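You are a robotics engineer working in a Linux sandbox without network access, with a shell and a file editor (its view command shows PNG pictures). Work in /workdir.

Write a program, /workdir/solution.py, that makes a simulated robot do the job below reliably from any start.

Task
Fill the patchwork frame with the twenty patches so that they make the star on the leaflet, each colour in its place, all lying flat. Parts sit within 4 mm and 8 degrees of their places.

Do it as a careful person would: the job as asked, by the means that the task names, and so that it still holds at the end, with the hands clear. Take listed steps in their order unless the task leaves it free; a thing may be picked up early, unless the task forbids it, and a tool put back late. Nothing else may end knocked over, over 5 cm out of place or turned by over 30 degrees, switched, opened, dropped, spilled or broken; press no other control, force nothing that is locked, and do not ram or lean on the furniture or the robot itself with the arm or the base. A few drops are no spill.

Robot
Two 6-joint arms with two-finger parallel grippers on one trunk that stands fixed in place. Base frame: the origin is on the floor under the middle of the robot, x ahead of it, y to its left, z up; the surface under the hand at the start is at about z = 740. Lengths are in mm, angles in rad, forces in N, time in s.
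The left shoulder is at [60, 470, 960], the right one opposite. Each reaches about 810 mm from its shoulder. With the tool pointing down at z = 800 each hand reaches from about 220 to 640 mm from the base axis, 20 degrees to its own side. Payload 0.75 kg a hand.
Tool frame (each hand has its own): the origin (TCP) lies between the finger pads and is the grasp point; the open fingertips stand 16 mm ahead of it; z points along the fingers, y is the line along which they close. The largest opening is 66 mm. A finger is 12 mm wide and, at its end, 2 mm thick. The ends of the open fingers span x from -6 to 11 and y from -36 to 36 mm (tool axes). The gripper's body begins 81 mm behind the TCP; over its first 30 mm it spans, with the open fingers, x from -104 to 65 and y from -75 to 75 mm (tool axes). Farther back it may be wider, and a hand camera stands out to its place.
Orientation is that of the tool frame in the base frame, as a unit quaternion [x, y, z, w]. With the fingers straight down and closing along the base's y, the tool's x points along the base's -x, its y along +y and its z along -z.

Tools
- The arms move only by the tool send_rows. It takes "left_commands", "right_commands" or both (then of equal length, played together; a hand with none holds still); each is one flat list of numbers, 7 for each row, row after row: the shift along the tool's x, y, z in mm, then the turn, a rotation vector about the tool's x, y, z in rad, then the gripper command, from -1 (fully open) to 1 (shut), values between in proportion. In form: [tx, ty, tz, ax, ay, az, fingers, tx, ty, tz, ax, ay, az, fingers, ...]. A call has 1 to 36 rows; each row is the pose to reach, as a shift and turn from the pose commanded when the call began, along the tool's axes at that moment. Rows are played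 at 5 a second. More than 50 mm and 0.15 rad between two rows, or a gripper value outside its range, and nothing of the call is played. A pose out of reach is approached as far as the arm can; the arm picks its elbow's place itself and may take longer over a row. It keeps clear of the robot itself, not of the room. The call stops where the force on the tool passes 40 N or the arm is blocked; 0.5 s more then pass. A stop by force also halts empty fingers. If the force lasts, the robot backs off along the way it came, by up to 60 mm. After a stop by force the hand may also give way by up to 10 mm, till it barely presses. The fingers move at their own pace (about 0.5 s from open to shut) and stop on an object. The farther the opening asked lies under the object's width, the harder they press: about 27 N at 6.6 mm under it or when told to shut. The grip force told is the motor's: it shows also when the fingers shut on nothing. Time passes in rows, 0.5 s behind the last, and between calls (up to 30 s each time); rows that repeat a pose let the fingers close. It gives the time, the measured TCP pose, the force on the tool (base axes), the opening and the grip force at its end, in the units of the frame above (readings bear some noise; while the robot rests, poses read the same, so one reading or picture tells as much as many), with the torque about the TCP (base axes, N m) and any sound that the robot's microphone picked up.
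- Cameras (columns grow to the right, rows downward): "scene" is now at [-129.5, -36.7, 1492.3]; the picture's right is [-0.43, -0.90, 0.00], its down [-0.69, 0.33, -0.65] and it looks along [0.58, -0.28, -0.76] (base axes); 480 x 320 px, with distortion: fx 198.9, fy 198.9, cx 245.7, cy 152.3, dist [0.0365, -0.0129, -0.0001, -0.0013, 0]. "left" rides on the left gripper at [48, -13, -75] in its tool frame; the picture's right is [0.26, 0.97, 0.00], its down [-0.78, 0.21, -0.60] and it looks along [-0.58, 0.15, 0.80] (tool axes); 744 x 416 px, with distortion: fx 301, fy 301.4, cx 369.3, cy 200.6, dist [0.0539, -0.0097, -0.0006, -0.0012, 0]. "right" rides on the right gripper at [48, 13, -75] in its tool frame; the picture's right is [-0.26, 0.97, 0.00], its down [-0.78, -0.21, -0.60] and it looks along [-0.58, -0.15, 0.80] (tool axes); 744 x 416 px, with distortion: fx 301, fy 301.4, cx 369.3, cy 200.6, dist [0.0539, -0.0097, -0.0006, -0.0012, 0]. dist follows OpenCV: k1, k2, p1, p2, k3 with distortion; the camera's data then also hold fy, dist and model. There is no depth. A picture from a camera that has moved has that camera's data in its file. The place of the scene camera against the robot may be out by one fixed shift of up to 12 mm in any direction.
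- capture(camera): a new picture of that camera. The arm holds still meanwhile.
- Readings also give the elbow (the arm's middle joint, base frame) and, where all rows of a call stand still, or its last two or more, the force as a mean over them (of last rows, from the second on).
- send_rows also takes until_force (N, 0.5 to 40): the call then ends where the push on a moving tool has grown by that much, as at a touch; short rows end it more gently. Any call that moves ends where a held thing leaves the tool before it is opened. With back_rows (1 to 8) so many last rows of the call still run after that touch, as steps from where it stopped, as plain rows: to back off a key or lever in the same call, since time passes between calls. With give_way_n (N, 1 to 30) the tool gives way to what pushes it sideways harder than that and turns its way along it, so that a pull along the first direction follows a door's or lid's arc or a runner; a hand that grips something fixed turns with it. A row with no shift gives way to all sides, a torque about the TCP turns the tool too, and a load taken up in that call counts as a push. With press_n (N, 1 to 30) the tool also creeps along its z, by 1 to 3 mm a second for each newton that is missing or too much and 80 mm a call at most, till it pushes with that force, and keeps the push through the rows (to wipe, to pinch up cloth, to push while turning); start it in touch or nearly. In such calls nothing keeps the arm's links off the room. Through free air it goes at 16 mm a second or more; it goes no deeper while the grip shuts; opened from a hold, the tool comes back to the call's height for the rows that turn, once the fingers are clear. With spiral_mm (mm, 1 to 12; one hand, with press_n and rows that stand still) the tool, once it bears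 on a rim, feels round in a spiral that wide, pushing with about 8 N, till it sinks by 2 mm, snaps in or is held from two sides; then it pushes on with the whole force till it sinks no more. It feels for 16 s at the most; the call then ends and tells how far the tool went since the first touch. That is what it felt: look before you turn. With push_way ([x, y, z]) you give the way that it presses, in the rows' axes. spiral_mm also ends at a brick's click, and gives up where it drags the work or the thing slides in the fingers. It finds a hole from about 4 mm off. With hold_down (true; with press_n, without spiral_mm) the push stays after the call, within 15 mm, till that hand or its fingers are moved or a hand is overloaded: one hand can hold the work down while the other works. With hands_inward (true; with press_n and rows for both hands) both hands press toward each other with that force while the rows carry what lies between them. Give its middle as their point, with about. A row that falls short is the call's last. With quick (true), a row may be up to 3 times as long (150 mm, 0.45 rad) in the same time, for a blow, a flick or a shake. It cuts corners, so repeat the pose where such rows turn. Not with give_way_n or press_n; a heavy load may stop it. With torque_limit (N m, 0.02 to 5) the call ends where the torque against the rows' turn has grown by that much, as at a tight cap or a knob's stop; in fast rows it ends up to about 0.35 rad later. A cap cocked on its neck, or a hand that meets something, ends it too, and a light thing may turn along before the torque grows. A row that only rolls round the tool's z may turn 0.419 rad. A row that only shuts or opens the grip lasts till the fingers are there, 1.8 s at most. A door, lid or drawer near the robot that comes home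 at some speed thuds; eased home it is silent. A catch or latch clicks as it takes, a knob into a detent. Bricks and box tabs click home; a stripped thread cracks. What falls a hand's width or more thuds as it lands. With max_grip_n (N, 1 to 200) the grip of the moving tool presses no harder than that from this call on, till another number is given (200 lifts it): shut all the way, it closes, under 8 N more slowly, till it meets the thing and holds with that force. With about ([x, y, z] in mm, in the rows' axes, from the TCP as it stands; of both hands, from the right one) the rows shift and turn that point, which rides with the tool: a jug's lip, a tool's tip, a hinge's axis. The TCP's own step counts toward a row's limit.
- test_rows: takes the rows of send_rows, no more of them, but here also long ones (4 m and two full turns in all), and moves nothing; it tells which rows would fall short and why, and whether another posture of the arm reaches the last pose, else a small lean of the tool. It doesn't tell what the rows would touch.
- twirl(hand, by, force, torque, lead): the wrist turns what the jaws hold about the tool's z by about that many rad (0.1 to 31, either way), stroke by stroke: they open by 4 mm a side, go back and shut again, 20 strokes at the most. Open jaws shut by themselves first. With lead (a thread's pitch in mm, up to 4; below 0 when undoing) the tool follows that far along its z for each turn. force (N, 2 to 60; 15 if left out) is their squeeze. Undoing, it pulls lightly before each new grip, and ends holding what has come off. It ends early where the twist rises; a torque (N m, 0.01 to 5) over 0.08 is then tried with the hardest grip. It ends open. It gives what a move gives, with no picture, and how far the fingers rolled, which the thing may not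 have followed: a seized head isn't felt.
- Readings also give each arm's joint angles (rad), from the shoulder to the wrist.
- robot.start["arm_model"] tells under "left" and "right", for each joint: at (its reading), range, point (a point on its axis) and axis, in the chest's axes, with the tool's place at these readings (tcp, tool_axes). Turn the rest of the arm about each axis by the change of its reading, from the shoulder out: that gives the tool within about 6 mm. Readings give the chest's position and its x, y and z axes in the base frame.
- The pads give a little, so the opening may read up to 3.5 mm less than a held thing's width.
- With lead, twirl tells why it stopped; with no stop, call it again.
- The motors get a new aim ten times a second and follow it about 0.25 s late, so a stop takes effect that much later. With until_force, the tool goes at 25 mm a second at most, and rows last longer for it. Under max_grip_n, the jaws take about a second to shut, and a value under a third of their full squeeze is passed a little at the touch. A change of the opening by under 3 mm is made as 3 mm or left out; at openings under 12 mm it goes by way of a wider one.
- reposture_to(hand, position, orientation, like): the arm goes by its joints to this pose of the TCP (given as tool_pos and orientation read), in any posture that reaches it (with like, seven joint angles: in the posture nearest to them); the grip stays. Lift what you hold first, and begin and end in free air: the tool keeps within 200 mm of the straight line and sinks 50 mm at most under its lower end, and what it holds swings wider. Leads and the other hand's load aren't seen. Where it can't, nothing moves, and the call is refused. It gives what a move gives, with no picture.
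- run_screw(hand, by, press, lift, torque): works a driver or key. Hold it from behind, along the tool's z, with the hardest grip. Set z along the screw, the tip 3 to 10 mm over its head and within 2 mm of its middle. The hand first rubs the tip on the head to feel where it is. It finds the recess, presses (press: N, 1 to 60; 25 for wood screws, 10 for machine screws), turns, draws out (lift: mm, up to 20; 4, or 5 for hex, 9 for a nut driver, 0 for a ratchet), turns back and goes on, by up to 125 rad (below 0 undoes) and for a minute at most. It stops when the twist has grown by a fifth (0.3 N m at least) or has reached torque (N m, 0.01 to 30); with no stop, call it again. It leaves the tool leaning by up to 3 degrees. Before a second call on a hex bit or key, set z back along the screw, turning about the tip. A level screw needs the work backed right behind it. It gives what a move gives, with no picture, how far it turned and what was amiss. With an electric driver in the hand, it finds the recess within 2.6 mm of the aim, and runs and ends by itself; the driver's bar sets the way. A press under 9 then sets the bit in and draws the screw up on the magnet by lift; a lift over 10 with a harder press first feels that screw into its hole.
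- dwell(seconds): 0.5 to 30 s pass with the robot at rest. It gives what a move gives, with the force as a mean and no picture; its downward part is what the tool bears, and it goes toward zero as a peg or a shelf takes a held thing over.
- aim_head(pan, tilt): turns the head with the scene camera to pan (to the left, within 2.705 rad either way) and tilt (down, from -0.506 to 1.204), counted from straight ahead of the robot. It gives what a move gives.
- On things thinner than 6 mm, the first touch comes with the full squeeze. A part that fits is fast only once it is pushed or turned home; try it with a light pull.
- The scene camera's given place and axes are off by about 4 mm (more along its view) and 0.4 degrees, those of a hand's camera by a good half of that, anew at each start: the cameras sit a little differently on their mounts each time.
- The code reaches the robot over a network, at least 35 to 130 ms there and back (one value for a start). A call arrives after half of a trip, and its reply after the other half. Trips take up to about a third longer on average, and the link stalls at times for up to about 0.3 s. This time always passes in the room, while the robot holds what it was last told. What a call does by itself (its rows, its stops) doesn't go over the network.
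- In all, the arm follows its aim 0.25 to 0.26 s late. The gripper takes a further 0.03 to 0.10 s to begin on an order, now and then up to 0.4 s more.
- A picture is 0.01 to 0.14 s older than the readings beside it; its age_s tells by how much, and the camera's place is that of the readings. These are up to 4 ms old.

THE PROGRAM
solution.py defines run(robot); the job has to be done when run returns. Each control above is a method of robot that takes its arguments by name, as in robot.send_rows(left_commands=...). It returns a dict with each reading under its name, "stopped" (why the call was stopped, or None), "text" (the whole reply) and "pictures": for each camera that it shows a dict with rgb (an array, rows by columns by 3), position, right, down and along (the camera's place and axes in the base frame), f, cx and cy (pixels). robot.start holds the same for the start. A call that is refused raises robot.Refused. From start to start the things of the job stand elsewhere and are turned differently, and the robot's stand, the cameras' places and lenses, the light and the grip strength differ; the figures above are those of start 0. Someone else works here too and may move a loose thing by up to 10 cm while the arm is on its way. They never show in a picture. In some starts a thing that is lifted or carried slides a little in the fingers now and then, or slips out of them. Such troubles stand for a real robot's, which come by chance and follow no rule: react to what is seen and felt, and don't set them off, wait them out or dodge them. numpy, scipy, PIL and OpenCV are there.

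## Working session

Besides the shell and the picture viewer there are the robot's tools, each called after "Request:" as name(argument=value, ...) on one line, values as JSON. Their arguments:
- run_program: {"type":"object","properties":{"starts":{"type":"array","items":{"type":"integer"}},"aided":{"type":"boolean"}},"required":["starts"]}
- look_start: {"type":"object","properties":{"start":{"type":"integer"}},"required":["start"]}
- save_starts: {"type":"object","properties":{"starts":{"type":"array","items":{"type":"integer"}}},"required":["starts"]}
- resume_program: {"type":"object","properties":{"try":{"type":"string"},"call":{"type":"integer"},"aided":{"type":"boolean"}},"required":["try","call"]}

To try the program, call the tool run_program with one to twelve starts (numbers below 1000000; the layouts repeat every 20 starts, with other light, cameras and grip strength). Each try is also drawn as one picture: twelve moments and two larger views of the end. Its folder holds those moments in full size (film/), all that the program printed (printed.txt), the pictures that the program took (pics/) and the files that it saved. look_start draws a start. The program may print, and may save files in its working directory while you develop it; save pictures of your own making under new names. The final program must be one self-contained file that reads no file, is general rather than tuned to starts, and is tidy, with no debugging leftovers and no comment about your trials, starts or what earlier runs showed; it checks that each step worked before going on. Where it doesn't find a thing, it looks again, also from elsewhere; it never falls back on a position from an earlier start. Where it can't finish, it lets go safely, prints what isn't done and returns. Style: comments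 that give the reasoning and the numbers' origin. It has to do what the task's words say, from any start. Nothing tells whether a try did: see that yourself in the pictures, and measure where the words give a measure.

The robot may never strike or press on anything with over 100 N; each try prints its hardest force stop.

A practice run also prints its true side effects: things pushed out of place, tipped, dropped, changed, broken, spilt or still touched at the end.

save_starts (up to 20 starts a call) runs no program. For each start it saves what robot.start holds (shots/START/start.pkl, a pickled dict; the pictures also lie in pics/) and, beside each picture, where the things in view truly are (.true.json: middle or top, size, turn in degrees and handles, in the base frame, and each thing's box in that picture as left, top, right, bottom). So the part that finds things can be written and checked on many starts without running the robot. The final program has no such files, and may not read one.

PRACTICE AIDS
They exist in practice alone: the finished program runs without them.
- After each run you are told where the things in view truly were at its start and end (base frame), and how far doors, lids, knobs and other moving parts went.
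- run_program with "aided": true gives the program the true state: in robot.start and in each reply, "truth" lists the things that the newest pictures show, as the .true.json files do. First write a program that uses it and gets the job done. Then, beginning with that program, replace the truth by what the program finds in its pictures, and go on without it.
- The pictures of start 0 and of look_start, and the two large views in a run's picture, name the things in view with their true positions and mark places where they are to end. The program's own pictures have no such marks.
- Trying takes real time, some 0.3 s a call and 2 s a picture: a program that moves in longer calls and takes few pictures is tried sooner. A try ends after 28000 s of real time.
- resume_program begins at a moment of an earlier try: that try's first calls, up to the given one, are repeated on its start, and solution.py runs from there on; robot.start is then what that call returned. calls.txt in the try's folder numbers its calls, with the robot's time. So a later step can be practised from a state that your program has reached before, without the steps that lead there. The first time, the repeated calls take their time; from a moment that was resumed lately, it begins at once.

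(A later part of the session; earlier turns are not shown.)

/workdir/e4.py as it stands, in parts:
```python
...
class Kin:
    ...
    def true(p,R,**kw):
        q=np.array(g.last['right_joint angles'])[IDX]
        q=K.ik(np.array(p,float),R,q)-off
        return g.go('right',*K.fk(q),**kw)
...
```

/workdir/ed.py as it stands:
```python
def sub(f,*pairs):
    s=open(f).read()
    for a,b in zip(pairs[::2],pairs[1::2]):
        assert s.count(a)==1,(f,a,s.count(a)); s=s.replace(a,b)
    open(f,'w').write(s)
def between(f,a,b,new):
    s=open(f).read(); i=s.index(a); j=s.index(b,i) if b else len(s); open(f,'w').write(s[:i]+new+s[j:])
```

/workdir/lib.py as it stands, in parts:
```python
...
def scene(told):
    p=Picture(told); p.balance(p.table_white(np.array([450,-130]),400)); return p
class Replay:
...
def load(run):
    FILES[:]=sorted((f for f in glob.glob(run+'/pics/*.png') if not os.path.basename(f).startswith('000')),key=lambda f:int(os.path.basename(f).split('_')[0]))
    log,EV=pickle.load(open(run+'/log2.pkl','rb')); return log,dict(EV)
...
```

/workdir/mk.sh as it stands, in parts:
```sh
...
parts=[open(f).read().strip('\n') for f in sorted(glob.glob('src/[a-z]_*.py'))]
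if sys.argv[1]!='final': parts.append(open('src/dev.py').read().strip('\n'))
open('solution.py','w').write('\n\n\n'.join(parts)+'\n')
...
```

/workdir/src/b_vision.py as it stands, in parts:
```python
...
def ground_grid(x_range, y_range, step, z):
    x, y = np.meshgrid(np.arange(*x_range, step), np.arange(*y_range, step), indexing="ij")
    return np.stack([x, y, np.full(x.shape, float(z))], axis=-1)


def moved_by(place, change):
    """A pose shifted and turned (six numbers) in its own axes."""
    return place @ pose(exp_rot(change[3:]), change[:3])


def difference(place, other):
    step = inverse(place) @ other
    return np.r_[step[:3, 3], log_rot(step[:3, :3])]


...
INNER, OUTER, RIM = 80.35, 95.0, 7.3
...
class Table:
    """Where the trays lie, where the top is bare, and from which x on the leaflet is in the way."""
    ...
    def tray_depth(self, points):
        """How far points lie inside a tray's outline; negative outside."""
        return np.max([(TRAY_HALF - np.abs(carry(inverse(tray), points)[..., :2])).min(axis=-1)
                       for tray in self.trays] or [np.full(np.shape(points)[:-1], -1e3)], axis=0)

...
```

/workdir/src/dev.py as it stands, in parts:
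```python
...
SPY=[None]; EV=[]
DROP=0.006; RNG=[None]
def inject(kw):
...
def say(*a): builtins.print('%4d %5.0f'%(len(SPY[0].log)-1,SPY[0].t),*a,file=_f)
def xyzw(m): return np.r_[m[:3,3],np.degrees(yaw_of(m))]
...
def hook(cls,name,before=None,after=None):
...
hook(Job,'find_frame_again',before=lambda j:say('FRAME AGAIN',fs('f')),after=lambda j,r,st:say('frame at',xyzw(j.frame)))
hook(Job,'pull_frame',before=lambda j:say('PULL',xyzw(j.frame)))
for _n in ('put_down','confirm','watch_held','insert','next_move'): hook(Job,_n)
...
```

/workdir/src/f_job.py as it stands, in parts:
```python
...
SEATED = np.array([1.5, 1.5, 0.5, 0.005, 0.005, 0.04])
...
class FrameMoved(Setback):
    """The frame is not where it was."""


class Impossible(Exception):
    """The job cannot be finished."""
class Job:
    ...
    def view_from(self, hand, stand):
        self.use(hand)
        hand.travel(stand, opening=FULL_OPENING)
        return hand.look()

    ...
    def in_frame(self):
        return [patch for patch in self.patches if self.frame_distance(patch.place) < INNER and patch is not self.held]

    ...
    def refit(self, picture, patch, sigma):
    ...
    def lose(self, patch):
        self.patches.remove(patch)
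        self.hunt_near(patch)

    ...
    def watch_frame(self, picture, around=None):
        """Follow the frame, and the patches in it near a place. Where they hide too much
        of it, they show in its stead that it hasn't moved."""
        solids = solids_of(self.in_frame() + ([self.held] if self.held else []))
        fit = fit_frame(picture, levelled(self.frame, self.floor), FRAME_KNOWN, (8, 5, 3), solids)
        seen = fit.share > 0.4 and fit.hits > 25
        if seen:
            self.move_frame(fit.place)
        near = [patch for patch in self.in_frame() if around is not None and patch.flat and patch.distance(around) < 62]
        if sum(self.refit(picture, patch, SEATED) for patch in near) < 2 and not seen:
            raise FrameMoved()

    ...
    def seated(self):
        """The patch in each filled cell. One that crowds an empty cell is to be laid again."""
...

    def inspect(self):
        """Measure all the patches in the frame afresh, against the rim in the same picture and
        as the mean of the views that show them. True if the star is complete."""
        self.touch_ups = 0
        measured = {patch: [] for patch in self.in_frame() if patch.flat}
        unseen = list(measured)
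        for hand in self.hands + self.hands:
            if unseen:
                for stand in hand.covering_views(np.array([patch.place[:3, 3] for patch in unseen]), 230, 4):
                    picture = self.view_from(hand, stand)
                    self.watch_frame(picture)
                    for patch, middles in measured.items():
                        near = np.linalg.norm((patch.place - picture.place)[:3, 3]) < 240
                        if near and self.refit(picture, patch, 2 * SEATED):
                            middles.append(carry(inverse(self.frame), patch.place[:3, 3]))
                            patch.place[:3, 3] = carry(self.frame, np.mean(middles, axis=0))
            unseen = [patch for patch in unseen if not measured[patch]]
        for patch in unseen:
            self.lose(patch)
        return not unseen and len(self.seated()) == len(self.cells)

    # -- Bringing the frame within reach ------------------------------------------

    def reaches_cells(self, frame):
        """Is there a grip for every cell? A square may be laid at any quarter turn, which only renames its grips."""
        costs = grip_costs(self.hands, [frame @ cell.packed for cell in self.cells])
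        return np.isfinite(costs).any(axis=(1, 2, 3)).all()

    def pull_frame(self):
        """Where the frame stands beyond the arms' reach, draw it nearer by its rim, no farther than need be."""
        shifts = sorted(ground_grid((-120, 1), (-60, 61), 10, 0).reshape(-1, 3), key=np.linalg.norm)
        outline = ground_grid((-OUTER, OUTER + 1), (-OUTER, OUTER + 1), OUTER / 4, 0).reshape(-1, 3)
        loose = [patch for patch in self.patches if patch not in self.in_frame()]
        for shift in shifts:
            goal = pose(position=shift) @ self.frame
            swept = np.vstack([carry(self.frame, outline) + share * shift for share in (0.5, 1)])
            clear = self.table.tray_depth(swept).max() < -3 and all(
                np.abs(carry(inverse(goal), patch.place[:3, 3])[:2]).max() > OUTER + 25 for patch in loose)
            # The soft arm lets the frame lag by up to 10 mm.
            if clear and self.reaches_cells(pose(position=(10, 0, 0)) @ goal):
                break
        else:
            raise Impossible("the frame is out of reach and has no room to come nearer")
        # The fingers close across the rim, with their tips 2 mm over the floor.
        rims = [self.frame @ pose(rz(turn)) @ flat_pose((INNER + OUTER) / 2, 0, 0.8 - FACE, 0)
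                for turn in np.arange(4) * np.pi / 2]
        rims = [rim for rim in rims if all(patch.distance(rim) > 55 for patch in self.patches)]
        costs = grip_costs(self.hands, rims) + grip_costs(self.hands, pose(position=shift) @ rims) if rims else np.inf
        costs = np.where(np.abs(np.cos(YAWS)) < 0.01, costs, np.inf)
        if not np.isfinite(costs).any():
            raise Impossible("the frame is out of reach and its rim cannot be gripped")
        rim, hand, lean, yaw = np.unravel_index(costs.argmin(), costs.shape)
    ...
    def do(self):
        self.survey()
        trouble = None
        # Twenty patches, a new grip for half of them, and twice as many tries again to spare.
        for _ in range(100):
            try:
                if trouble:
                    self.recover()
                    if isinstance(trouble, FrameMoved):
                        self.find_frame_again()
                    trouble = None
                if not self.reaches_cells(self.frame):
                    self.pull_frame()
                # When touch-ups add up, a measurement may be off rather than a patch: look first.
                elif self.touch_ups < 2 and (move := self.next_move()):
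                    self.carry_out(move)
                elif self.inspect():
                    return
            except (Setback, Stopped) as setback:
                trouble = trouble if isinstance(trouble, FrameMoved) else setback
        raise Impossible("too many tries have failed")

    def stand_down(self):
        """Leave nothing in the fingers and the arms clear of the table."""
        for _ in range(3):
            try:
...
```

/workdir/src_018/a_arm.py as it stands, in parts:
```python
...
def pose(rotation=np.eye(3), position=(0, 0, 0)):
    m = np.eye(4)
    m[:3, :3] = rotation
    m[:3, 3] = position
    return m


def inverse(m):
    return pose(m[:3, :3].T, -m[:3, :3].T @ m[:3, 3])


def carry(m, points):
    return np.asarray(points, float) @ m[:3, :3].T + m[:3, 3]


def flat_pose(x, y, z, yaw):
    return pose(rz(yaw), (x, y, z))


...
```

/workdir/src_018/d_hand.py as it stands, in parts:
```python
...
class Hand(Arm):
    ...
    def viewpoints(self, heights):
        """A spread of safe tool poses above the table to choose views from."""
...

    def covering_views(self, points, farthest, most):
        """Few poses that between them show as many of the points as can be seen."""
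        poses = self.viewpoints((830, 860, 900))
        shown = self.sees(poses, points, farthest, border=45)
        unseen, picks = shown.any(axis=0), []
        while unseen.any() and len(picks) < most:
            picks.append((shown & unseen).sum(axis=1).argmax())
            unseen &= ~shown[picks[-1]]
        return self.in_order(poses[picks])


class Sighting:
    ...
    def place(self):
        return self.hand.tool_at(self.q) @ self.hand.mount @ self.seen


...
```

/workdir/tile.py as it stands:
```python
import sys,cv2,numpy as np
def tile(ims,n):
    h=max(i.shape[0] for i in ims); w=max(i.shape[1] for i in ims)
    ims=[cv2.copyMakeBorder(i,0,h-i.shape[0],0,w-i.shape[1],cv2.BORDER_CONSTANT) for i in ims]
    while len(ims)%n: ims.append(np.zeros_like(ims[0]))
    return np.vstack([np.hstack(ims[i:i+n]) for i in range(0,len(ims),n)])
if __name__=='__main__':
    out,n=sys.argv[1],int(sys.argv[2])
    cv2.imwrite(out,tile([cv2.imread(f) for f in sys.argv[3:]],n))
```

```bash
cd /workdir && cat src/b_vision.py; cat lib.py ed.py
```

```text
# ----------------------------------------------------------------------------
# Pictures and edge fitting
# ----------------------------------------------------------------------------

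TABLE_Z = 740.0
# The finger on the tool's +y side, fully shut, as two convex pieces (mm, tool frame),
# triangulated from the hand cameras' pictures at several openings.
FINGER = (np.array([(7.5, 0, 16.3), (-2.5, 0, 16.3), (7.5, 2, 16.3), (-2.5, 2, 16.3),
                    (20.5, 28.5, -45), (-23, 6, -45), (19, 5.5, -45)]),
          np.array([(15, 6, -33), (25, 28, -44), (27, 44, -60), (0, 6, -30), (-42, 6, -60), (0, 60, -60)]))


def finger_pieces(opening):
    return [(piece + [0, opening / 2, 0]) * [1, side, 1] for piece in FINGER for side in (-1, 1)]


def disc(radius):
    return cv2.getStructuringElement(cv2.MORPH_ELLIPSE, (2 * int(radius) + 1,) * 2)


def grow(mask, radius):
    return cv2.dilate(mask.astype(np.uint8), disc(radius)) > 0


def ramp(value, zero, one):
    return np.clip((value - zero) / (one - zero), 0, 1)


def sample(image, pixels):
    """Bilinear lookup at an array of (column, row); zero outside the image."""
    flat = np.asarray(pixels, np.float32).reshape(len(pixels), -1, 2)
    values = cv2.remap(image.astype(np.float32, copy=False), flat, None, cv2.INTER_LINEAR)
    return values.reshape(np.shape(pixels)[:-1] + image.shape[2:])


def fill_hull(image, pixels, value):
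    hull = cv2.convexHull(np.round(np.clip(pixels, -5e3, 5e3) * 16).astype(np.int32))
    cv2.fillConvexPoly(image, hull, value, shift=4)


class Picture:
    """An undistorted picture. `place` is the camera's pose in the base frame and
    `clear` marks the pixels that show the room and not the fingers."""

    def __init__(self, told):
        self.focal = np.array([told["f"], told.get("fy", told["f"])])
        self.centre = np.array([told["cx"], told["cy"]])
        k = np.array([[self.focal[0], 0, self.centre[0]], [0, self.focal[1], self.centre[1]], [0, 0, 1]])
        self.shape = told["rgb"].shape[:2]
        source, _ = cv2.initUndistortRectifyMap(k, np.array(told.get("dist", [0] * 5), float), None, k,
                                                self.shape[::-1], cv2.CV_32FC2)
        self.rgb = cv2.remap(told["rgb"].astype(np.float32), source, None, cv2.INTER_LINEAR,
                             borderMode=cv2.BORDER_REPLICATE)
        self.clear = ((source > 1) & (source < np.array(self.shape[::-1]) - 2)).all(axis=-1)
        axes = Rotation.from_matrix(np.transpose([told["right"], told["down"], told["along"]]))
        self.place = pose(axes.as_matrix(), told["position"])

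    def pixels(self, points, place=None):
        seen = carry(inverse(self.place if place is None else place), points)
        return seen[..., :2] / np.maximum(seen[..., 2:], 1) * self.focal + self.centre

    def on_plane(self, pixels, z):
        flat = (np.asarray(pixels, float) - self.centre) / self.focal
        rays = np.concatenate([flat, np.ones_like(flat[..., :1])], axis=-1) @ self.place[:3, :3].T
        return self.place[:3, 3] + rays * (z - self.place[2, 3]) / np.minimum(rays[..., 2:], -1e-3)

    def hide_fingers(self, mount, opening, margin):
        fingers = np.zeros(self.shape, np.uint8)
        for piece in finger_pieces(opening):
            fill_hull(fingers, self.pixels(piece, mount), 1)
        self.clear &= ~grow(fingers, margin)

    def usable(self, strips):
        """Along each strip: is the picture clear for 3 px on either side?"""
        clear = sample(self.clear, strips[:, :, 2]) > 0.99
        return clear & shifted(clear, 6) & shifted(clear, -6)

    def table_white(self, middle, radius):
        """The table is the brightest large surface around the work, and nearly neutral."""
        rows, columns = np.mgrid[:self.shape[0]:3, :self.shape[1]:3]
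        ground = self.on_plane(np.stack([columns, rows], axis=-1), TABLE_Z)
        near = (np.linalg.norm(ground[..., :2] - middle, axis=-1) < radius) & self.clear[::3, ::3]
        colours = self.rgb[::3, ::3][near if near.sum() > 100 else self.clear[::3, ::3]]
        level = colours.min(axis=1)
        return np.median(colours[level > 0.85 * np.percentile(level, 95)], axis=0)

    def balance(self, white):
        """Colours relative to the table's white. Shade leaves the two log ratios
        nearly as they are; the constant keeps grain in the dark from passing for colour."""
        self.colour = self.rgb / white.astype(np.float32)
        smooth = cv2.GaussianBlur(self.colour, (0, 0), 0.8)
        self.light = smooth.mean(axis=-1)
        logs = np.log(smooth + 0.04)
        self.redness = logs[..., 0] - logs[..., 1]
        self.blueness = logs[..., 2] - logs[..., 1]
        self.whiteness = logs.min(axis=-1)
        self.likeness = {}

    def pale(self):
        """White, cream, or the cream cloth's pink spots."""
        return (ramp(self.light, 0.3, 0.45) * ramp(np.abs(self.redness - 0.15), 0.35, 0.25)
                * ramp(self.blueness - self.redness, 0.04, 0) * ramp(self.blueness, -0.35, -0.25))

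    def wood(self):
        warmth = self.redness - self.blueness
        share = self.redness / np.maximum(warmth, 0.1)
        return (ramp(warmth, 0.35, 0.55) * ramp(warmth, 1.35, 1.15)
                * ramp(share, 0.15, 0.25) * ramp(share, 0.75, 0.6))


def ground_grid(x_range, y_range, step, z):
    x, y = np.meshgrid(np.arange(*x_range, step), np.arange(*y_range, step), indexing="ij")
    return np.stack([x, y, np.full(x.shape, float(z))], axis=-1)


def moved_by(place, change):
    """A pose shifted and turned (six numbers) in its own axes."""
    return place @ pose(exp_rot(change[3:]), change[:3])


def difference(place, other):
    step = inverse(place) @ other
    return np.r_[step[:3, 3], log_rot(step[:3, :3])]


class Solid:
    """A convex body, given by its corners."""

    def __init__(self, corners):
        self.corners = np.array(corners, float)
        self.planes = np.unique(ConvexHull(self.corners).equations.round(5), axis=0)

    def outline(self, picture, place):
        """The ends of the edges that bound it in a picture, each with its outward direction."""
        pixels = picture.pixels(carry(place, self.corners))
        ring = cv2.convexHull(pixels.astype(np.float32), returnPoints=False)[:, 0]
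        ends = [(self.corners[i], self.corners[j]) for i, j in zip(ring, np.roll(ring, 1))]
        return [(a, b, 0.01 * (a + b - 2 * self.corners.mean(axis=0))) for a, b in ends]

    def blocks(self, place, eye, points):
        """Which of the lines of sight from `eye` to `points` pass through it?"""
        first, last = (carry(inverse(place), p) @ self.planes[:, :3].T + self.planes[:, 3] for p in (eye, points))
        crossing = first / np.where(first == last, 1e-9, first - last)
        enters = np.where(first > 0, np.where(last > 0, 1, crossing), 0).max(axis=-1)
        return enters < np.where((last > 0) & (first <= 0), crossing, 1).min(axis=-1)


def in_sight(picture, points, solids):
    """Which points aren't hidden behind any of the (solid, pose) pairs? A body that a
    point merely touches doesn't count."""
    eye = picture.place[:3, 3]
    short = points + 0.015 * (eye - points)
    visible = np.ones(len(points), bool)
    for solid, place in solids:
        visible &= ~solid.blocks(place, eye, short)
    return visible


class Edges:
    """Points on the model's edges (in the thing's own frame), with the direction of
    the edge and the direction that points out of the thing."""

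    def __init__(self, segments, spacing):
        rows = []
        for a, b, outward, kind in segments:
            length = np.linalg.norm(b - a)
            count = max(int(length / spacing), 1)
            rows += [(a + (b - a) * (i + 0.5) / count, (b - a) / length, outward, kind) for i in range(count)]
        self.points, self.along, self.outward, self.kind = (np.array(column) for column in zip(*rows))

    def profiles(self, picture, place, reach):
        """Where each point falls in the picture, its outward normal there, the offsets
        along that normal, and pixels to sample: per point, offset and step along the edge."""
        at = picture.pixels(carry(place, self.points))
        along = picture.pixels(carry(place, self.points + self.along)) - at
        along /= np.linalg.norm(along, axis=1, keepdims=True) + 1e-9
        normal = along[:, ::-1] * [-1, 1]
        outward = picture.pixels(carry(place, self.points + self.outward)) - at
        normal *= np.sign((outward * normal).sum(axis=1, keepdims=True))
        offsets = np.arange(-reach - 6, reach + 6.1, 0.5)
        strips = (at[:, None, None] + offsets[:, None, None] * normal[:, None, None]
                  + np.arange(-2, 3)[:, None] * along[:, None, None])
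        return at, normal, offsets, strips


def shifted(profiles, steps):
    return np.roll(profiles, -steps, axis=1)


def step_response(colours, likeness):
    """High where the colour changes sharply and the thing's own colour lies on the inner
    side only. The colour change alone sets the exact position: it isn't biased by blur."""
    slope = np.linalg.norm(gaussian_filter1d(colours, 2, axis=1, order=1), axis=-1)
    slope /= colours.mean(axis=(1, 2))[:, None] + 0.1
    inner = np.mean([shifted(likeness, -k) for k in range(4, 10)], axis=0)
    outer = np.mean([shifted(likeness, k) for k in range(4, 12)], axis=0)
    return slope / (slope + 0.05) * ramp(inner - outer, 0.1, 0.45), slope


def strongest(response, sharp, offsets, reach):
    """Offset and strength of each profile's best peak, with a mild liking for near ones."""
    peak = (sharp >= shifted(sharp, 1)) & (sharp > shifted(sharp, -1)) & (np.abs(offsets) <= reach)
    score = np.where(peak, response, 0)
    best, i = (score * (1 - 0.4 * (offsets / reach) ** 2)).argmax(axis=1).clip(1, len(offsets) - 2), np.arange(len(score))
    a, b, c = sharp[i, best - 1], sharp[i, best], sharp[i, best + 1]
    return offsets[best] + 0.25 * (a - c) / np.minimum(a - 2 * b + c, -1e-9), score[i, best]


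class Fit:
    """A pose found in one picture, its covariance, the number of edge points that
    agree with it (to 1.2 px or 0.65 mm) and their share, by weight, of those that should be visible."""

    def __init__(self, place, covariance, hits, share):
        self.place, self.covariance, self.hits, self.share = place, covariance, hits, share

    def merit(self):
        return self.share ** 2 * self.hits


def fit_edges(picture, prior, sigma, measure, reaches):
    """Move a pose until the model's edges lie on the picture's, with a shrinking search
    range. `measure(place, reach)` gives model points, their pixels, normals, weights
    and the weight of all the points that were looked at."""
    place = prior
    for reach in reaches:
        points, found, normal, weight, looked = measure(place, reach)
        if len(points) < 4:
            return Fit(place, np.diag(sigma ** 2), 0, 0.0)
        for scale in np.array([0.6, 0.4, 0.3, 0.2, 0.2, 0.2]) * reach:
            at = picture.pixels(carry(place, points))
            miss = ((found - at) * normal).sum(axis=1)
            slopes = np.stack([((picture.pixels(carry(moved_by(place, 1e-4 * e), points)) - at) * normal).sum(axis=1)
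                               for e in np.eye(6)], axis=1) / 1e-4
            # Neighbouring points share their errors, so each counts as one of 1 px at best.
            w = weight / (1 + (miss / scale) ** 2) ** 2 / max(1, scale) ** 2
            covariance = np.linalg.inv(slopes.T @ (slopes * w[:, None]) + np.diag(sigma ** -2))
            place = moved_by(place, covariance @ (slopes.T @ (w * miss) - difference(prior, place) / sigma ** 2))
    distance = np.linalg.norm(carry(place, points) - picture.place[:3, 3], axis=1)
    agree = np.abs(miss) < np.maximum(1.2, 0.65 * picture.focal[0] / distance)
    return Fit(place, covariance, agree.sum(), weight[agree].sum() / looked)


# ----------------------------------------------------------------------------
# The frame
# ----------------------------------------------------------------------------

# Measured in the hand cameras' pictures (mm). The frame's origin is the middle of its floor.
FLOOR_Z = 748.0
CELL = 40.0
INNER, OUTER, RIM = 80.35, 95.0, 7.3
RIM_EDGE, RIM_FOOT, GRID_LINE = 0, 1, 2


def frame_edges(eye):
    """The rim's outline as seen from `eye` (frame coordinates), and the floor's grid."""
    segments = []
    for quarter in range(4):
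        turn = rz(quarter * np.pi / 2)
        out = (turn.T @ eye)[0]
        lines = [(OUTER, RIM, OUTER - 2, 1, RIM_EDGE) if out < OUTER else (OUTER, TABLE_Z - FLOOR_Z, OUTER - 2, 1, RIM_FOOT),
                 (INNER, 0 if out < INNER else RIM, INNER - 2, -1, RIM_EDGE)]
        segments += [(turn @ [x, -half, z], turn @ [x, half, z], turn @ [side, 0, 0], kind)
                     for x, z, half, side, kind in lines]
        if quarter < 2:
            segments += [(turn @ [x, y + 3, 0], turn @ [x, y + CELL - 3, 0], turn[:, 0], GRID_LINE)
                         for x in (-CELL, 0, CELL) for y in np.arange(-2, 2) * CELL]
    return Edges(segments, 3.0)


RIM_BAR = Solid(list(itertools.product((INNER, OUTER), (-OUTER, OUTER), (0, RIM))))


def rim_solids(frame):
    return [(RIM_BAR, frame @ pose(rz(quarter * np.pi / 2))) for quarter in range(4)]


def search_frame(picture, middle, radius):
    """Slide a square ring over the wood-coloured parts of the picture, seen from above.
    Gives the best pose and how well the visible part of the ring is filled (0 to 1)."""
    step, half = 3.0, 111.0
    grid = ground_grid(middle[0] + np.array([-1, 1]) * (radius + half),
                       middle[1] + np.array([-1, 1]) * (radius + half), step, FLOOR_Z + RIM / 2)
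    pixels = picture.pixels(grid)
    clear = sample(picture.clear, pixels)
    wood = sample(picture.wood(), pixels) * clear
    local = ground_grid((-half, half + 1), (-half, half + 1), step, 0)
    best = (-np.inf, None, 0.0)
    for yaw in np.radians(np.arange(-45, 45, 3.0)):
        out = np.abs(local @ rz(yaw)).max(axis=-1)
        ring = ((out > INNER) & (out < OUTER)).astype(np.float32)
        # The very middle doesn't count: the yellow patches there may pass for wood.
        beside = (((out > CELL + 10) & (out < INNER - 10)) | ((out > OUTER + 8) & (out < half))).astype(np.float32)
        on, visible = (cv2.matchTemplate(image, ring / ring.sum(), cv2.TM_CCORR) for image in (wood, clear))
        off = cv2.matchTemplate(wood, beside / beside.sum(), cv2.TM_CCORR)
        score = on - 0.25 * visible - 2 * off
        i, j = np.unravel_index(score.argmax(), score.shape)
        if score[i, j] > best[0]:
            x, y, _ = grid[i, j] + half
            best = (score[i, j], flat_pose(x, y, FLOOR_Z, yaw), (on[i, j] - 2 * off[i, j]) / max(visible[i, j], 0.3))
    return best[1:]


def fit_frame(picture, prior, sigma, reaches, solids=()):
    layers = np.dstack([picture.colour, picture.wood()])

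    def measure(place, reach):
        edges = frame_edges(carry(inverse(place), picture.place[:3, 3]))
        at, normal, offsets, strips = edges.profiles(picture, place, reach)
        profiles = sample(layers, strips).mean(axis=2)
        line = (edges.kind == GRID_LINE)[:, None]
        # The shade between patches looks like a grid line, so a line needs bare floor on both sides.
        beside = [in_sight(picture, carry(place, edges.points + side * line * edges.outward), solids) for side in (-4, 4)]
        usable = picture.usable(strips) & np.all(beside, axis=0)[:, None]
        response, sharp = step_response(profiles[..., :3], profiles[..., 3])
        # The grid is thin dark lines; they all look alike, so they join in only at the end.
        dip = gaussian_filter1d(np.log(profiles[..., :3].mean(axis=-1) + 0.03), 2, axis=1, order=2)
        response = np.where(line, np.maximum(dip, 0) / (np.abs(dip) + 0.01) * (profiles[..., 3] < 0.5), response)
        offset, strength = strongest(response * usable, np.where(line, dip, sharp), offsets, reach)
        # The rim's foot fades into its own shadow, up to 2 mm early, so it drops out at the end.
        looked = usable[:, len(offsets) // 2] & (edges.kind != (RIM_FOOT if reach < 9 else GRID_LINE))
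        good = looked & (strength > 0.25)
        weight = np.where(line[:, 0], 1.0, 0.5)
        return (edges.points[good], (at + offset[:, None] * normal)[good], normal[good],
                weight[good], weight[looked].sum())

    return fit_edges(picture, prior, sigma, measure, reaches)


# ----------------------------------------------------------------------------
# The table: trays and leaflet, from the scene camera
# ----------------------------------------------------------------------------

TRAY_Z = 744.0
TRAY_HALF = np.array([157.0, 124.0])
LEAFLET_LEAN = 0.2     # it stands leaning back; mm per mm of height, on the safe side


class Table:
    """Where the trays lie, where the top is bare, and from which x on the leaflet is in the way."""

    STEP = 5.0
    FAR = 780.0      # beyond any reach

    def __init__(self, picture, frame):
        self.grid = ground_grid((100, 1000), (-900, 700), self.STEP, TABLE_Z)
        pixels = picture.pixels(self.grid)
        light, warmth = sample(picture.light, pixels), sample(picture.redness - picture.blueness, pixels)
        near_frame = np.abs(carry(inverse(frame), self.grid)[..., :2]).max(axis=-1) < OUTER + 15
        self.trays = self._find_trays(light, frame)
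        self.bare = (light > 0.75) & ~near_frame
        self.taken = np.zeros_like(self.bare)
        middle = np.mean([tray[1, 3] for tray in self.trays] or [frame[1, 3]])
        self.fence = self._find_leaflet(
            (warmth > 0.12) & (light > 0.3) & ~near_frame & (self.tray_depth(self.grid) < -5)
            & (self.grid[..., 0] > frame[0, 3]) & (np.abs(self.grid[..., 1] - middle) < 320))

    def _find_leaflet(self, warm):
        """Its pictures are warm-coloured areas larger than any patch. Seen on the table's plane they
        begin at its foot, behind a white border of 20 mm; paler pictures add up to 170 mm at a side."""
        _, labels, stats, _ = cv2.connectedComponentsWithStats(warm.astype(np.uint8))
        x, y, _ = self.grid[warm & (stats[labels, cv2.CC_STAT_AREA] * self.STEP ** 2 > 4500)].T
        strips = self.grid[0, :, 1]
        if not len(x):
            return np.full(len(strips), self.FAR)
        foot, slope = max(((x - slope * (y - y.mean())).min(), slope) for slope in np.arange(-0.3, 0.31, 0.02))
        beside = np.maximum(y.min() - strips, strips - y.max()) > 170
        return np.where(beside, self.FAR, foot - 20 + slope * (strips - y.mean()))

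    def _find_trays(self, light, frame):
        """One on each side of the frame: a rectangle whose four sides are all darker within than without."""
        local = ground_grid((-200, 201), (-200, 201), self.STEP, 0)
        found = {}
        for yaw in np.radians(np.arange(-16, 17, 1.0)):
            turned, score = (local @ rz(yaw))[..., :2], 0
            for axis, sign in itertools.product((0, 1), (-1, 1)):
                out = sign * turned[..., axis] - TRAY_HALF[axis]
                side = out * np.exp(-(out / 9) ** 2) * (np.abs(turned[..., 1 - axis]) < TRAY_HALF[1 - axis] - 10)
                contrast = cv2.filter2D(light, -1, 2 * side / np.abs(side).sum())
                score = score + np.sqrt(np.maximum(contrast, 0))
            for sign in (-1, 1):
                beside = (np.abs(self.grid[..., :2] - frame[:2, 3] - [0, sign * 260]) < [200, 150]).all(axis=-1)
                at = np.unravel_index(np.where(beside, score, 0).argmax(), score.shape)
                if score[at] > found.get(sign, (0.8,))[0]:
                    found[sign] = score[at], flat_pose(*self.grid[at][:2], TRAY_Z, yaw)
        return [tray for _, tray in found.values()]

    def tray_depth(self, points):
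        """How far points lie inside a tray's outline; negative outside."""
        return np.max([(TRAY_HALF - np.abs(carry(inverse(tray), points)[..., :2])).min(axis=-1)
                       for tray in self.trays] or [np.full(np.shape(points)[:-1], -1e3)], axis=0)

    def level(self, point):
        return TRAY_Z if self.tray_depth(point) > 0 else TABLE_Z

    def cell_of(self, points):
        """Column and row in the grid, as `sample` takes them."""
        return (np.asarray(points)[..., 1::-1] - self.grid[0, 0, 1::-1]) / self.STEP

    def make_room(self, place):
        """Where a patch lies, the leaflet doesn't stand."""
        beside = np.abs(self.grid[0, :, 1] - place[1, 3]) < 50
        self.fence[beside] = np.maximum(self.fence[beside], place[0, 3] + 30)

    def keep_off(self, place):
        """Something may lie there that isn't known as a patch."""
        self.taken |= np.linalg.norm(self.grid[..., :2] - place[:2, 3], axis=-1) < 35

    def room(self, points):
        """How far points lie in front of the leaflet."""
        strip = np.clip(self.cell_of(points)[..., 0], 0, len(self.fence) - 1).astype(int)
        return self.fence[strip] + LEAFLET_LEAN * (points[..., 2] - TABLE_Z) - points[..., 0]
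import pickle,json,time,glob,types,sys,os
for f in sorted(glob.glob('/workdir/src/[a-z]_*.py')): exec(compile(open(f).read(),f,'exec'))
from tile import tile
np.set_printoptions(precision=2,suppress=True,linewidth=200)
def show(rgb,g=.7): return (255*np.clip(rgb/255.,0,1)**g).astype(np.uint8)[...,::-1].copy()
def grey(m): return cv2.cvtColor((255*np.clip(m,0,1)).astype(np.uint8),cv2.COLOR_GRAY2BGR)
def scene(told):
    p=Picture(told); p.balance(p.table_white(np.array([450,-130]),400)); return p
class Replay:
    def __init__(s,start): s.start=start; s.next=None
    def capture(s,camera): return s.next
def pictures(run,cal=None,tags=None):
    """yields (tag, hand, picture, truth) of a Spy log"""
    log=pickle.load(open(run+'/log.pkl','rb')); R=Replay(log[0][2]); H={s:Hand(R,s) for s in ('right','left')}
    if cal is None: cal=pickle.load(open(run+'/out.pkl','rb'))
    for s,h in H.items():
        if s in cal: h.offset,h.mount,h.white=cal[s]; h.calibrated=True
    for tag,kw,r in log[1:]:
        if 'right_width' in r:
            for h in H.values(): h._read(r)
        if tag.startswith('capture') and kw['camera']!='scene' and (tags is None or tag.split(':')[1] in tags):
            R.next=r; h=H[kw['camera']]; yield tag.split(':')[1],h,h.look(),r.get('truth')
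CAL7={'right':(np.array([17,12,-9,-50,29,19])/1e3,pose(exp_rot([7.2e-3,1.2e-3,.1e-3])@exp_rot(MOUNT['right'][1]),np.array(MOUNT['right'][0])+[-3.1,.07,1.4]),None)}
COLS={'green':(0,255,0),'cream':(255,255,255),'pink':(255,0,255),'blue':(255,128,0),'yellow':(0,255,255),'red':(0,0,255)}
def draw(im,p,kind,place,c=None,w=1):
    for s in (kind.body,KNOB): cv2.polylines(im,[cv2.convexHull((np.clip(p.pixels(carry(place,s.corners)),-3e3,3e3)*16).astype(np.int32))],True,c or COLS[kind.name],w,cv2.LINE_AA,4)
def true_place(t):
    """pose of a patch (my convention) from a truth entry"""
    m=flat_pose(*t['centre'][:2],t['foot_top_z'][0],np.radians(t['yaw'])); n=t['name']
    if n.startswith('large'): return m@flat_pose(0,3.4,0,np.pi/2),LARGE
    if n.startswith('small'): return m@flat_pose(-7.3,-7.3,0,0),SMALL
    return m,SQUARE
FILES=[]
def load(run):
    FILES[:]=sorted((f for f in glob.glob(run+'/pics/*.png') if not os.path.basename(f).startswith('000')),key=lambda f:int(os.path.basename(f).split('_')[0]))
    log,EV=pickle.load(open(run+'/log2.pkl','rb')); return log,dict(EV)
def unpack(r):
    def rgb(x): return cv2.imread(FILES[x-1])[...,::-1].copy() if isinstance(x,int) else cv2.imdecode(x,1) if x.ndim<3 else x
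    r=dict(r); r['pictures']={c:{**p,'rgb':rgb(p['rgb'])} for c,p in r['pictures'].items()}; return r
KIND={k.name:k for k in KINDS}
def picture_at(log,EV,i):
    """hand, picture, snapshot for capture call i"""
    R=Replay(log[0][2]); side=log[i][1]['camera']; h=Hand(R,side); s=EV[i] if i in EV else EV[min(EV)]
    h.offset,h.mount,h.white,h.stand=(*s['cal'][side],np.eye(4))[:4]; h.whites=[h.white]; h.calibrated=True
    h._read([r for _,_,r in log[:i] if side+'_width' in r][-1]); R.next=unpack(log[i][2]); return h,h.look(),s
def shot(log,EV,i,model=True):
    h,p,s=picture_at(log,EV,i); im=show(p.colour*230)
    if model:
        for k,(n,pl) in enumerate(s['patches']):
            if k==s['held']: pl=h.tool@s['in_hand']
            if carry(inverse(p.place),pl[:3,3])[2]>40: draw(im,p,KIND[n],pl)
    cv2.putText(im,str(i),(8,20),0,.6,(0,0,255),2); return im
def sub(f,*pairs):
    s=open(f).read()
    for a,b in zip(pairs[::2],pairs[1::2]):
        assert s.count(a)==1,(f,a,s.count(a)); s=s.replace(a,b)
    open(f,'w').write(s)
def between(f,a,b,new):
    s=open(f).read(); i=s.index(a); j=s.index(b,i) if b else len(s); open(f,'w').write(s[:i]+new+s[j:])
```

```bash
cd /workdir && ls runs | tail -30 | tr '\n' ' '; grep -E '!!|hunt|HUNT|INJECT|MOVE|note' runs/019_start100/dev.txt | cut -c1-170 | sed -n '40,85p'; nproc; free -g | head -2; df -h . | tail -1
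```

```text
017_start19 017_start2 017_start3 017_start4 017_start5 017_start6 018_start25 018_start34 018_start40 018_start41 018_start42 018_start43 018_start44 018_start46 018_start47 018_start48 018_start49 018_start57 019_start100 019_start101 019_start102 019_start103 019_start104 019_start105 019_start106 019_start107 019_start108 019_start109 019_start110 019_start111  585  1256 hunt False [('small triangle patch', [417.0, -85.0, 741.0], [713.0, 769.0], 114)]
 585  1256 HUNT pink [ 532.9 -150.5] (200, 650)
 690  1454    note pink ASKEW [425.5 -92.1 760.  168.9] tilt 39
 690  1454 hunt True [('small triangle patch', [417.0, -85.0, 741.0], [713.0, 769.0], 114)]
 690  1454 == MOVE left pink [425.5 -92.1 760.  168.9] -> spot [330. -40. 740.  15.] grip -83 lean -8 cost 5.0
 693  1494 HUNT pink [425.5 -92.1] (50, 140)
 726  1582 hunt False [('small triangle patch', [417.0, -85.0, 741.0], [713.0, 769.0], 114)]
 726  1582 !! confirm Setback('a pink patch is not where it was')
 729  1598 HUNT pink [ 532.9 -150.5] (200, 650)
 835  1791    note pink ASKEW [423.6 -91.3 758.8 161.1] tilt 41
 835  1791 hunt True [('small triangle patch', [417.0, -85.0, 741.0], [713.0, 769.0], 114)]
 835  1791 == MOVE left pink [423.6 -91.3 758.8 161.1] -> spot [330. -40. 740. -45.] grip -173 lean 8 cost 5.1
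 837  1827 HUNT pink [423.6 -91.3] (50, 140)
 870  1915    note pink ASKEW [ 416.4 -105.4  757.9  112.1] tilt 32
 870  1915 hunt True [('small triangle patch', [417.0, -85.0, 741.0], [713.0, 769.0], 114)]
 870  1915 !! confirm Setback('a pink patch is not where it was')
 873  1929 == MOVE right pink [ 416.4 -105.4  757.9  112.1] -> spot [ 370.  -140.   740.     7.5] grip 90 lean 20 cost 5.5
 878  1948 HUNT pink [ 416.4 -105.4] (50, 140)
 911  2028    note pink ASKEW [418.9 -70.8 758.  -23. ] tilt 33
 911  2028 hunt True [('small triangle patch', [417.0, -85.0, 741.0], [713.0, 769.0], 114)]
 911  2028 !! confirm Setback('a pink patch is not where it was')
 914  2044 == MOVE right pink [418.9 -70.8 758.  -23. ] -> spot [ 370. -140.  740.  165.] grip -128 lean 25 cost 6.9
 919  2062 HUNT pink [418.9 -70.8] (50, 140)
 954  2142 hunt False [('small triangle patch', [417.0, -85.0, 741.0], [713.0, 769.0], 114)]
 954  2142 !! confirm Setback('a pink patch is not where it was')
 957  2160 HUNT pink [ 532.9 -150.5] (200, 650)
1062  2349    note pink ASKEW [424.8 -63.1 759.7 122. ] tilt 29
1062  2349 hunt True [('small triangle patch', [417.0, -85.0, 741.0], [713.0, 769.0], 114)]
1062  2349 == MOVE right pink [424.8 -63.1 759.7 122. ] -> spot [ 390. -140.  740.  165.] grip 23 lean -0 cost 4.4
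1065  2390 HUNT pink [424.8 -63.1] (50, 140)
1100  2477    note pink ASKEW [417.6 -84.9 760.8 150.1] tilt 30
1100  2477 hunt True [('small triangle patch', [417.0, -85.0, 741.0], [713.0, 769.0], 114)]
1100  2477 !! confirm Setback('a pink patch is not where it was')
1103  2495 == MOVE right pink [417.6 -84.9 760.8 150.1] -> spot [ 390.  -140.   740.  -172.5] grip 60 lean -0 cost 5.3
1106  2508 HUNT pink [417.6 -84.9] (50, 140)
1136  2579 hunt False [('small triangle patch', [417.0, -85.0, 741.0], [713.0, 769.0], 114)]
1136  2579 !! confirm Setback('a pink patch is not where it was')
1139  2594 HUNT pink [ 532.9 -150.5] (200, 650)
1245  2786    note pink ASKEW [425.  -62.6 759.5 122. ] tilt 29
1245  2786 hunt True [('small triangle patch', [417.0, -85.0, 741.0], [713.0, 769.0], 114)]
1245  2786 == MOVE right pink [425.  -62.6 759.5 122. ] -> spot [ 390. -140.  740.  165.] grip -30 lean -0 cost 5.4
1248  2826 HUNT pink [425.  -62.6] (50, 140)
1283  2912    note pink ASKEW [417.9 -92.1 761.2 128. ] tilt 14
1283  2912 hunt True [('small triangle patch', [417.0, -85.0, 741.0], [713.0, 769.0], 114)]
1283  2912 !! confirm Setback('a pink patch is not where it was')
1286  2933 == MOVE right pink [417.9 -92.1 761.2 128. ] -> spot [ 390. -140.  740.  165.] grip 135 lean 8 cost 5.5
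2
               total        used        free      shared  buff/cache   available
Mem:               3           0           3           0           0           3
/dev/vda        252G  9.0G   73G  12% /
```

```bash
cd /workdir && python3 - <<'P'
from ed import *
sub('src/d_hand.py','''    def covering_views(self, points, farthest, most):
        """Few poses that between them show as many of the points as can be seen."""
        poses = self.viewpoints((830, 860, 900))
''','''    def covering_views(self, points, farthest, most, used=()):
        """Few poses that between them show as many of the points as can be seen,
        with the camera 60 mm or more from the places that have been used."""
        poses = self.viewpoints((830, 860, 900))
        for eye in used:
            poses = poses[np.linalg.norm((poses @ self.mount)[:, :3, 3] - eye, axis=1) > 60]
''')
between('src/f_job.py','    def inspect(self):','    # -- Bringing the frame','''    def inspect(self):
        """Measure all the patches in the frame afresh, against the rim in the same picture. One view
        is good to 0.5 mm from 190 mm and to 1 mm from 240, so each patch gets the mean of two or
        more, from as near as can be. True if the star is complete."""
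        self.touch_ups = 0
        views, eyes = {patch: 0 for patch in self.in_frame() if patch.flat}, []
        for farthest, hand in itertools.product((190, 210, 240), self.hands):
            due = np.array([patch.place[:3, 3] for patch in views if views[patch] < 2])
            for stand in hand.covering_views(due, farthest, 4, eyes) if len(due) else []:
                picture = self.view_from(hand, stand)
                eyes.append(picture.place[:3, 3])
                self.watch_frame(picture)
                for patch in views:
                    before = patch.place
                    near = np.linalg.norm(before[:3, 3] - eyes[-1]) < farthest + 10
                    if near and self.refit(picture, patch, 2 * SEATED):
                        views[patch] += 1
                        patch.place = moved_by(before, difference(before, patch.place) / views[patch])
        unseen = [patch for patch in views if not views[patch]]
        for patch in unseen:
            self.lose(patch)
        return not unseen and len(self.seated()) == len(self.cells)

''')
sub('src/f_job.py','''        trouble = None
        # Twenty patches, a new grip for half of them, and twice as many tries again to spare.
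        for _ in range(100):
''','''        trouble, in_a_row = None, 0
        # Twenty patches, a new grip for half of them, and twice as many tries again to spare.
        for _ in range(100):
''','''                elif self.inspect():
                    return
            except (Setback, Stopped) as setback:
                trouble = trouble if isinstance(trouble, FrameMoved) else setback
''','''                elif self.inspect():
                    return
                in_a_row = 0
            except (Setback, Stopped) as setback:
                trouble, in_a_row = trouble if isinstance(trouble, FrameMoved) else setback, in_a_row + 1
                # By then the grips from all round a patch have been tried.
                if in_a_row == 12:
                    raise Impossible(f"{setback}, and trying again doesn't help") from setback
''','''    """The frame is not where it was."""
''','''    """The frame has to be found again."""
''','raise FrameMoved()','raise FrameMoved("the frame is not where it was")')
P
python3 - <<'P'
import json,glob
X=[]
for f in sorted(glob.glob('/workdir/shots/*/pics/*scene.true.json')+glob.glob('/workdir/shots/*/*scene.true.json')):
    t=json.load(open(f)); t=t if isinstance(t,list) else t.get('things',t)
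    X+=[(f.split('/')[3],*x['centre'][:2]) for x in t if 'frame' in x['name']]
print(X)
P
grep -h -E 'survey|frame at' runs/01[789]_*/dev.txt | cut -c1-50 | awk '{printf "%s | ", $0} END{print ""}' | sed 's/  */ /g' | cut -c1-3000
```

```text
[('0', 533.0, -149.0), ('1', 337.0, -74.0), ('10', 363.0, -206.0), ('11', 521.0, -140.0), ('12', 460.0, -90.0), ('13', 429.0, -29.0), ('14', 446.0, -196.0), ('15', 404.0, -195.0), ('16', 431.0, -124.0), ('17', 515.0, -84.0), ('18', 403.0, -195.0), ('19', 428.0, -97.0), ('2', 407.0, -151.0), ('3', 501.0, -35.0), ('4', 495.0, -140.0), ('5', 419.0, -53.0), ('6', 483.0, -136.0), ('7', 516.0, -242.0), ('8', 352.0, -90.0), ('9', 421.0, -37.0)]
 78 209 survey [ 534.6 -150.3 748. 2.1] [4 | 80 212 survey [ 448. -197.4 748. 6.2] [4 | 78 195 survey [511.7 -85.6 748. -3.6] [4, 4, | 82 223 survey [ 407.5 -192.2 748. -2.8] [4 | 77 192 survey [422.7 -99.1 748. -6.1] [4, 4, | 76 194 survey [ 404.8 -154.1 748. -0.6] [4 | 79 201 survey [504.8 -29.2 748. 14.2] [4, 4, | 79 212 survey [ 493.2 -144.2 748. 2.1] [4 | 79 209 survey [428. -54.5 748. 0.2] [4, 4, | 81 220 survey [ 486. -138.5 748. -0.9] [4 | 79 204 survey [425.4 -56.4 747.5 0.2] [4, 4, | 76 193 survey [ 447. -196.9 747.6 6.1] [4 | 78 193 survey [ 533.4 -151.7 747.1 2.1] [4 | 81 216 survey [336.9 -77.9 748. 1.6] [4, 4, | 79 218 survey [ 404.1 -154.1 747.6 -0.7] [4 | 78 203 survey [504.6 -29.2 747.6 14.2] [4, 4, | 79 208 survey [ 493.1 -143.2 747.4 2.1] [4 | 78 232 survey [ 486.9 -138. 747.5 -0.8] [4 | 115 309 survey [ 541.3 -253.1 748.2 6.1] [4 | 87 230 survey [354.9 -88. 747.9 -0.9] [4, 4, | 78 208 survey [414.2 -37. 747.7 4.5] [4, 4, | 79 194 survey [510.7 -86.6 747.6 -3.7] [4, 4, | 76 183 survey [ 533.1 -150.5 747.2 2.2] [4 | 80 204 survey [336.9 -77.8 747.8 1.7] [4, 4, | 78 192 survey [ 403.4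 -154.8 747.6 -0.7] [4 | 79 197 survey [504.6 -29.1 747.5 14.2] [4, 4, | 77 195 survey [ 493.6 -143.4 747.2 2.2] [4 | 78 188 survey [425.6 -55.7 747.3 0.1] [4, 4, | 79 204 survey [ 486.7 -137.2 747.5 -0.7] [4 | 78 200 survey [ 506.6 -235.4 748.1 6.2] [4 | 79 238 survey [355.2 -87. 747.6 -1. ] [4, 4, | 78 194 survey [415. -36.8 747.6 4.5] [4, 4, | 78 204 survey [ 356.6 -212.4 747.8 -1. ] [4 | 77 183 survey [ 523.2 -138.4 748.2 -14. ] [4 | 
```

```bash
cd /workdir && export OMP_NUM_THREADS=1 OPENBLAS_NUM_THREADS=1 && cat > t56.py <<'P'
from lib import *
log,EV=load(sys.argv[1]); R=Replay(log[0][2]); j=Job(R); s=EV[min(EV)]
T=Table.__new__(Table); T.__dict__=s['table']; print('fence',T.fence.min(),'trays',[t[:2,3] for t in T.trays],s['frame'][:2,3])
for h in j.hands: h.table=T; h.offset,h.mount,_,h.stand=s['cal'][h.side]
for x in range(230,660,20):
    print(x,''.join('#' if j.reaches_cells(flat_pose(x,y,748,0.05)) else '.' for y in range(-340,80,20)))
P
python3 t56.py runs/018_start40 > /tmp/a; python3 t56.py runs/018_start41 > /tmp/b; paste /tmp/a /tmp/b; grep -l -E 'FRAME AGAIN' runs/01[4-9]*/dev.txt
```

```text
fence 702.4000000000001 trays [array([ 510., -400.]), array([515., 120.])] [ 533.35 -151.66]	fence 578.9999999999998 trays [array([ 410., -355.]), array([410., 165.])] [336.88 -77.94]
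230 .....................	230 .....................
250 .....................	250 .....................
270 #####################	270 #####################
290 #####################	290 #####################
310 #####################	310 #####################
330 #####################	330 #####################
350 #####################	350 #####################
370 #####################	370 #####################
390 #####################	390 #####################
410 #####################	410 #####################
430 #####################	430 #####################
450 #####################	450 #####################
470 #####################	470 #####################
490 #####################	490 #####################
510 #####################	510 #####################
530 #################.##.	530 #####################
550 #############........	550 .....#########.#.....
570 ############.........	570 ..........##.........
590 ###########..........	590 .....................
610 #########............	610 .....................
630 #######..............	630 .....................
650 #####................	650 .....................
runs/015_start5/dev.txt
```

```bash
cd /workdir && export OMP_NUM_THREADS=1 OPENBLAS_NUM_THREADS=1 && grep -n -B3 -A2 'FRAME AGAIN' runs/015_start5/dev.txt | cut -c1-140 | head -20; cat > t57.py <<'P'
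# when do things jump (aided logs)?
import pickle,sys,glob,numpy as np
for run in sorted(glob.glob('runs/01[4-9]_*')):
    try: log,EV=pickle.load(open(run+'/log2.pkl','rb'))
    except Exception: continue
    last=None; out=[]; t=0; tools={}
    for i,(n,k,r) in enumerate(log):
        t=r.get('time',t)
        for s in ('left','right'):
            if s+'_tool_pos' in r: tools[s]=np.round(r[s+'_tool_pos'])
        f=[x for x in r.get('truth') or [] if 'frame' in x['name']]
        if f:
            c=np.array(f[0]['centre'][:2]+[f[0]['yaw']])
            if last is not None and np.abs(c-last)[:2].max()>5: out.append((i,round(t),last,c))
            last=c
    if out: print(run,out)
P
python3 t57.py; grep -c HUNT runs/01[78]_*/dev.txt | grep -v ':0'; grep -h -m1 -E "HUNT|shifted" runs/01[78]_*/dev.txt | cut -c1-100
```

```text
414- 602  1191 RECOVER width 11.0
415- 607  1200       nudge [1.2 0.9 3.7] -> [-0.5  0.1  0.8] 0.0
416- 610  1204    refit pink  True 0.78/77 d[ 0.   0.2  0.1 -0.  -0.  -0.6]
417: 610  1204 FRAME AGAIN 0.30/9 d[ 1.3  1.1 -0.3  0.  -0.   0.1]
418- 618  1214 !! find_frame_again Impossible('the frame is not in sight')
419- 618  1214 END pics 137 real 824 cpu 68
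runs/018_start47 [(8, 20, array([ 516., -242.,   96.]), array([ 546., -249.,   97.]))]
runs/017_start14/dev.txt:1
runs/017_start18/dev.txt:1
runs/017_start5/dev.txt:1
runs/018_start25/dev.txt:1
runs/018_start41/dev.txt:1
runs/018_start42/dev.txt:1
runs/018_start43/dev.txt:1
runs/018_start46/dev.txt:1
runs/018_start49/dev.txt:1
runs/018_start57/dev.txt:1
 150   354 HUNT green [538.8   9.6] (50, 140)
  85   236 HUNT green [ 457.7 -361.5] (50, 140)
 905  1667 HUNT red [408.2 -38.9] (50, 140)
 220   482 HUNT cream [547.6 268.2] (50, 140)
 222   475 HUNT cream [511.6 101.4] (50, 140)
  82   230 HUNT green [ 438.1 -322.3] (50, 140)
 377   809 HUNT blue [ 427.6 -208. ] (50, 140)
  99   279 HUNT green [480.7  31.9] (50, 140)
 214   466 HUNT cream [504.1 157.7] (50, 140)
 480   988 HUNT blue [559. -66.] (50, 140)
```

```bash
cd /workdir && python3 - <<'P'
from ed import *
between('src/f_job.py','    def pull_frame(self):','        # The fingers close across the rim','''    def shift_into_reach(self):
        """The shortest shift that brings all the cells within reach, clear of trays and patches."""
        outline = ground_grid((-OUTER, OUTER + 1), (-OUTER, OUTER + 1), OUTER / 4, 0).reshape(-1, 3)
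        loose = [patch for patch in self.patches if patch not in self.in_frame()]
        for shift in sorted(ground_grid((-120, 81), (-60, 61), 10, 0).reshape(-1, 3), key=np.linalg.norm)[1:]:
            goal = pose(position=shift) @ self.frame
            swept = np.vstack([carry(self.frame, outline) + share * shift for share in (0.5, 1)])
            clear = self.table.tray_depth(swept).max() < -3 and all(
                np.abs(carry(inverse(goal), patch.place[:3, 3])[:2]).max() > OUTER + 25 for patch in loose)
            # The soft arm lets the frame lag by up to 10 mm.
            if clear and self.reaches_cells(pose(position=-10 * shift / np.linalg.norm(shift)) @ goal):
                return shift
        raise Impossible("the frame is out of reach and there is no room to shift it")

    def shift_frame(self, shift):
        """Where someone has put the frame out of the arms' reach, draw it back by its rim."""
''')
sub('src/f_job.py','self.pull_frame()','self.shift_frame(self.shift_into_reach())')
sub('src/dev.py','DROP=0.006','DROP=0',"hook(Job,'pull_frame',before=lambda j:say('PULL',xyzw(j.frame)))","""hook(Job,'shift_frame',before=lambda j,s:say('PULL',xyzw(j.frame),s))
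PUSH=1
def _push(j,r,st):
    x=j.frame[0,3]
    if PUSH: j.shift_frame(np.array([-100. if x<400 else 65., 0 if x<525 else 25, 0])); say('pushed; reachable',j.reaches_cells(j.frame))
hook(Job,'survey',after=_push)""")
P
./mk.sh
```

```text
2071 solution.py
```

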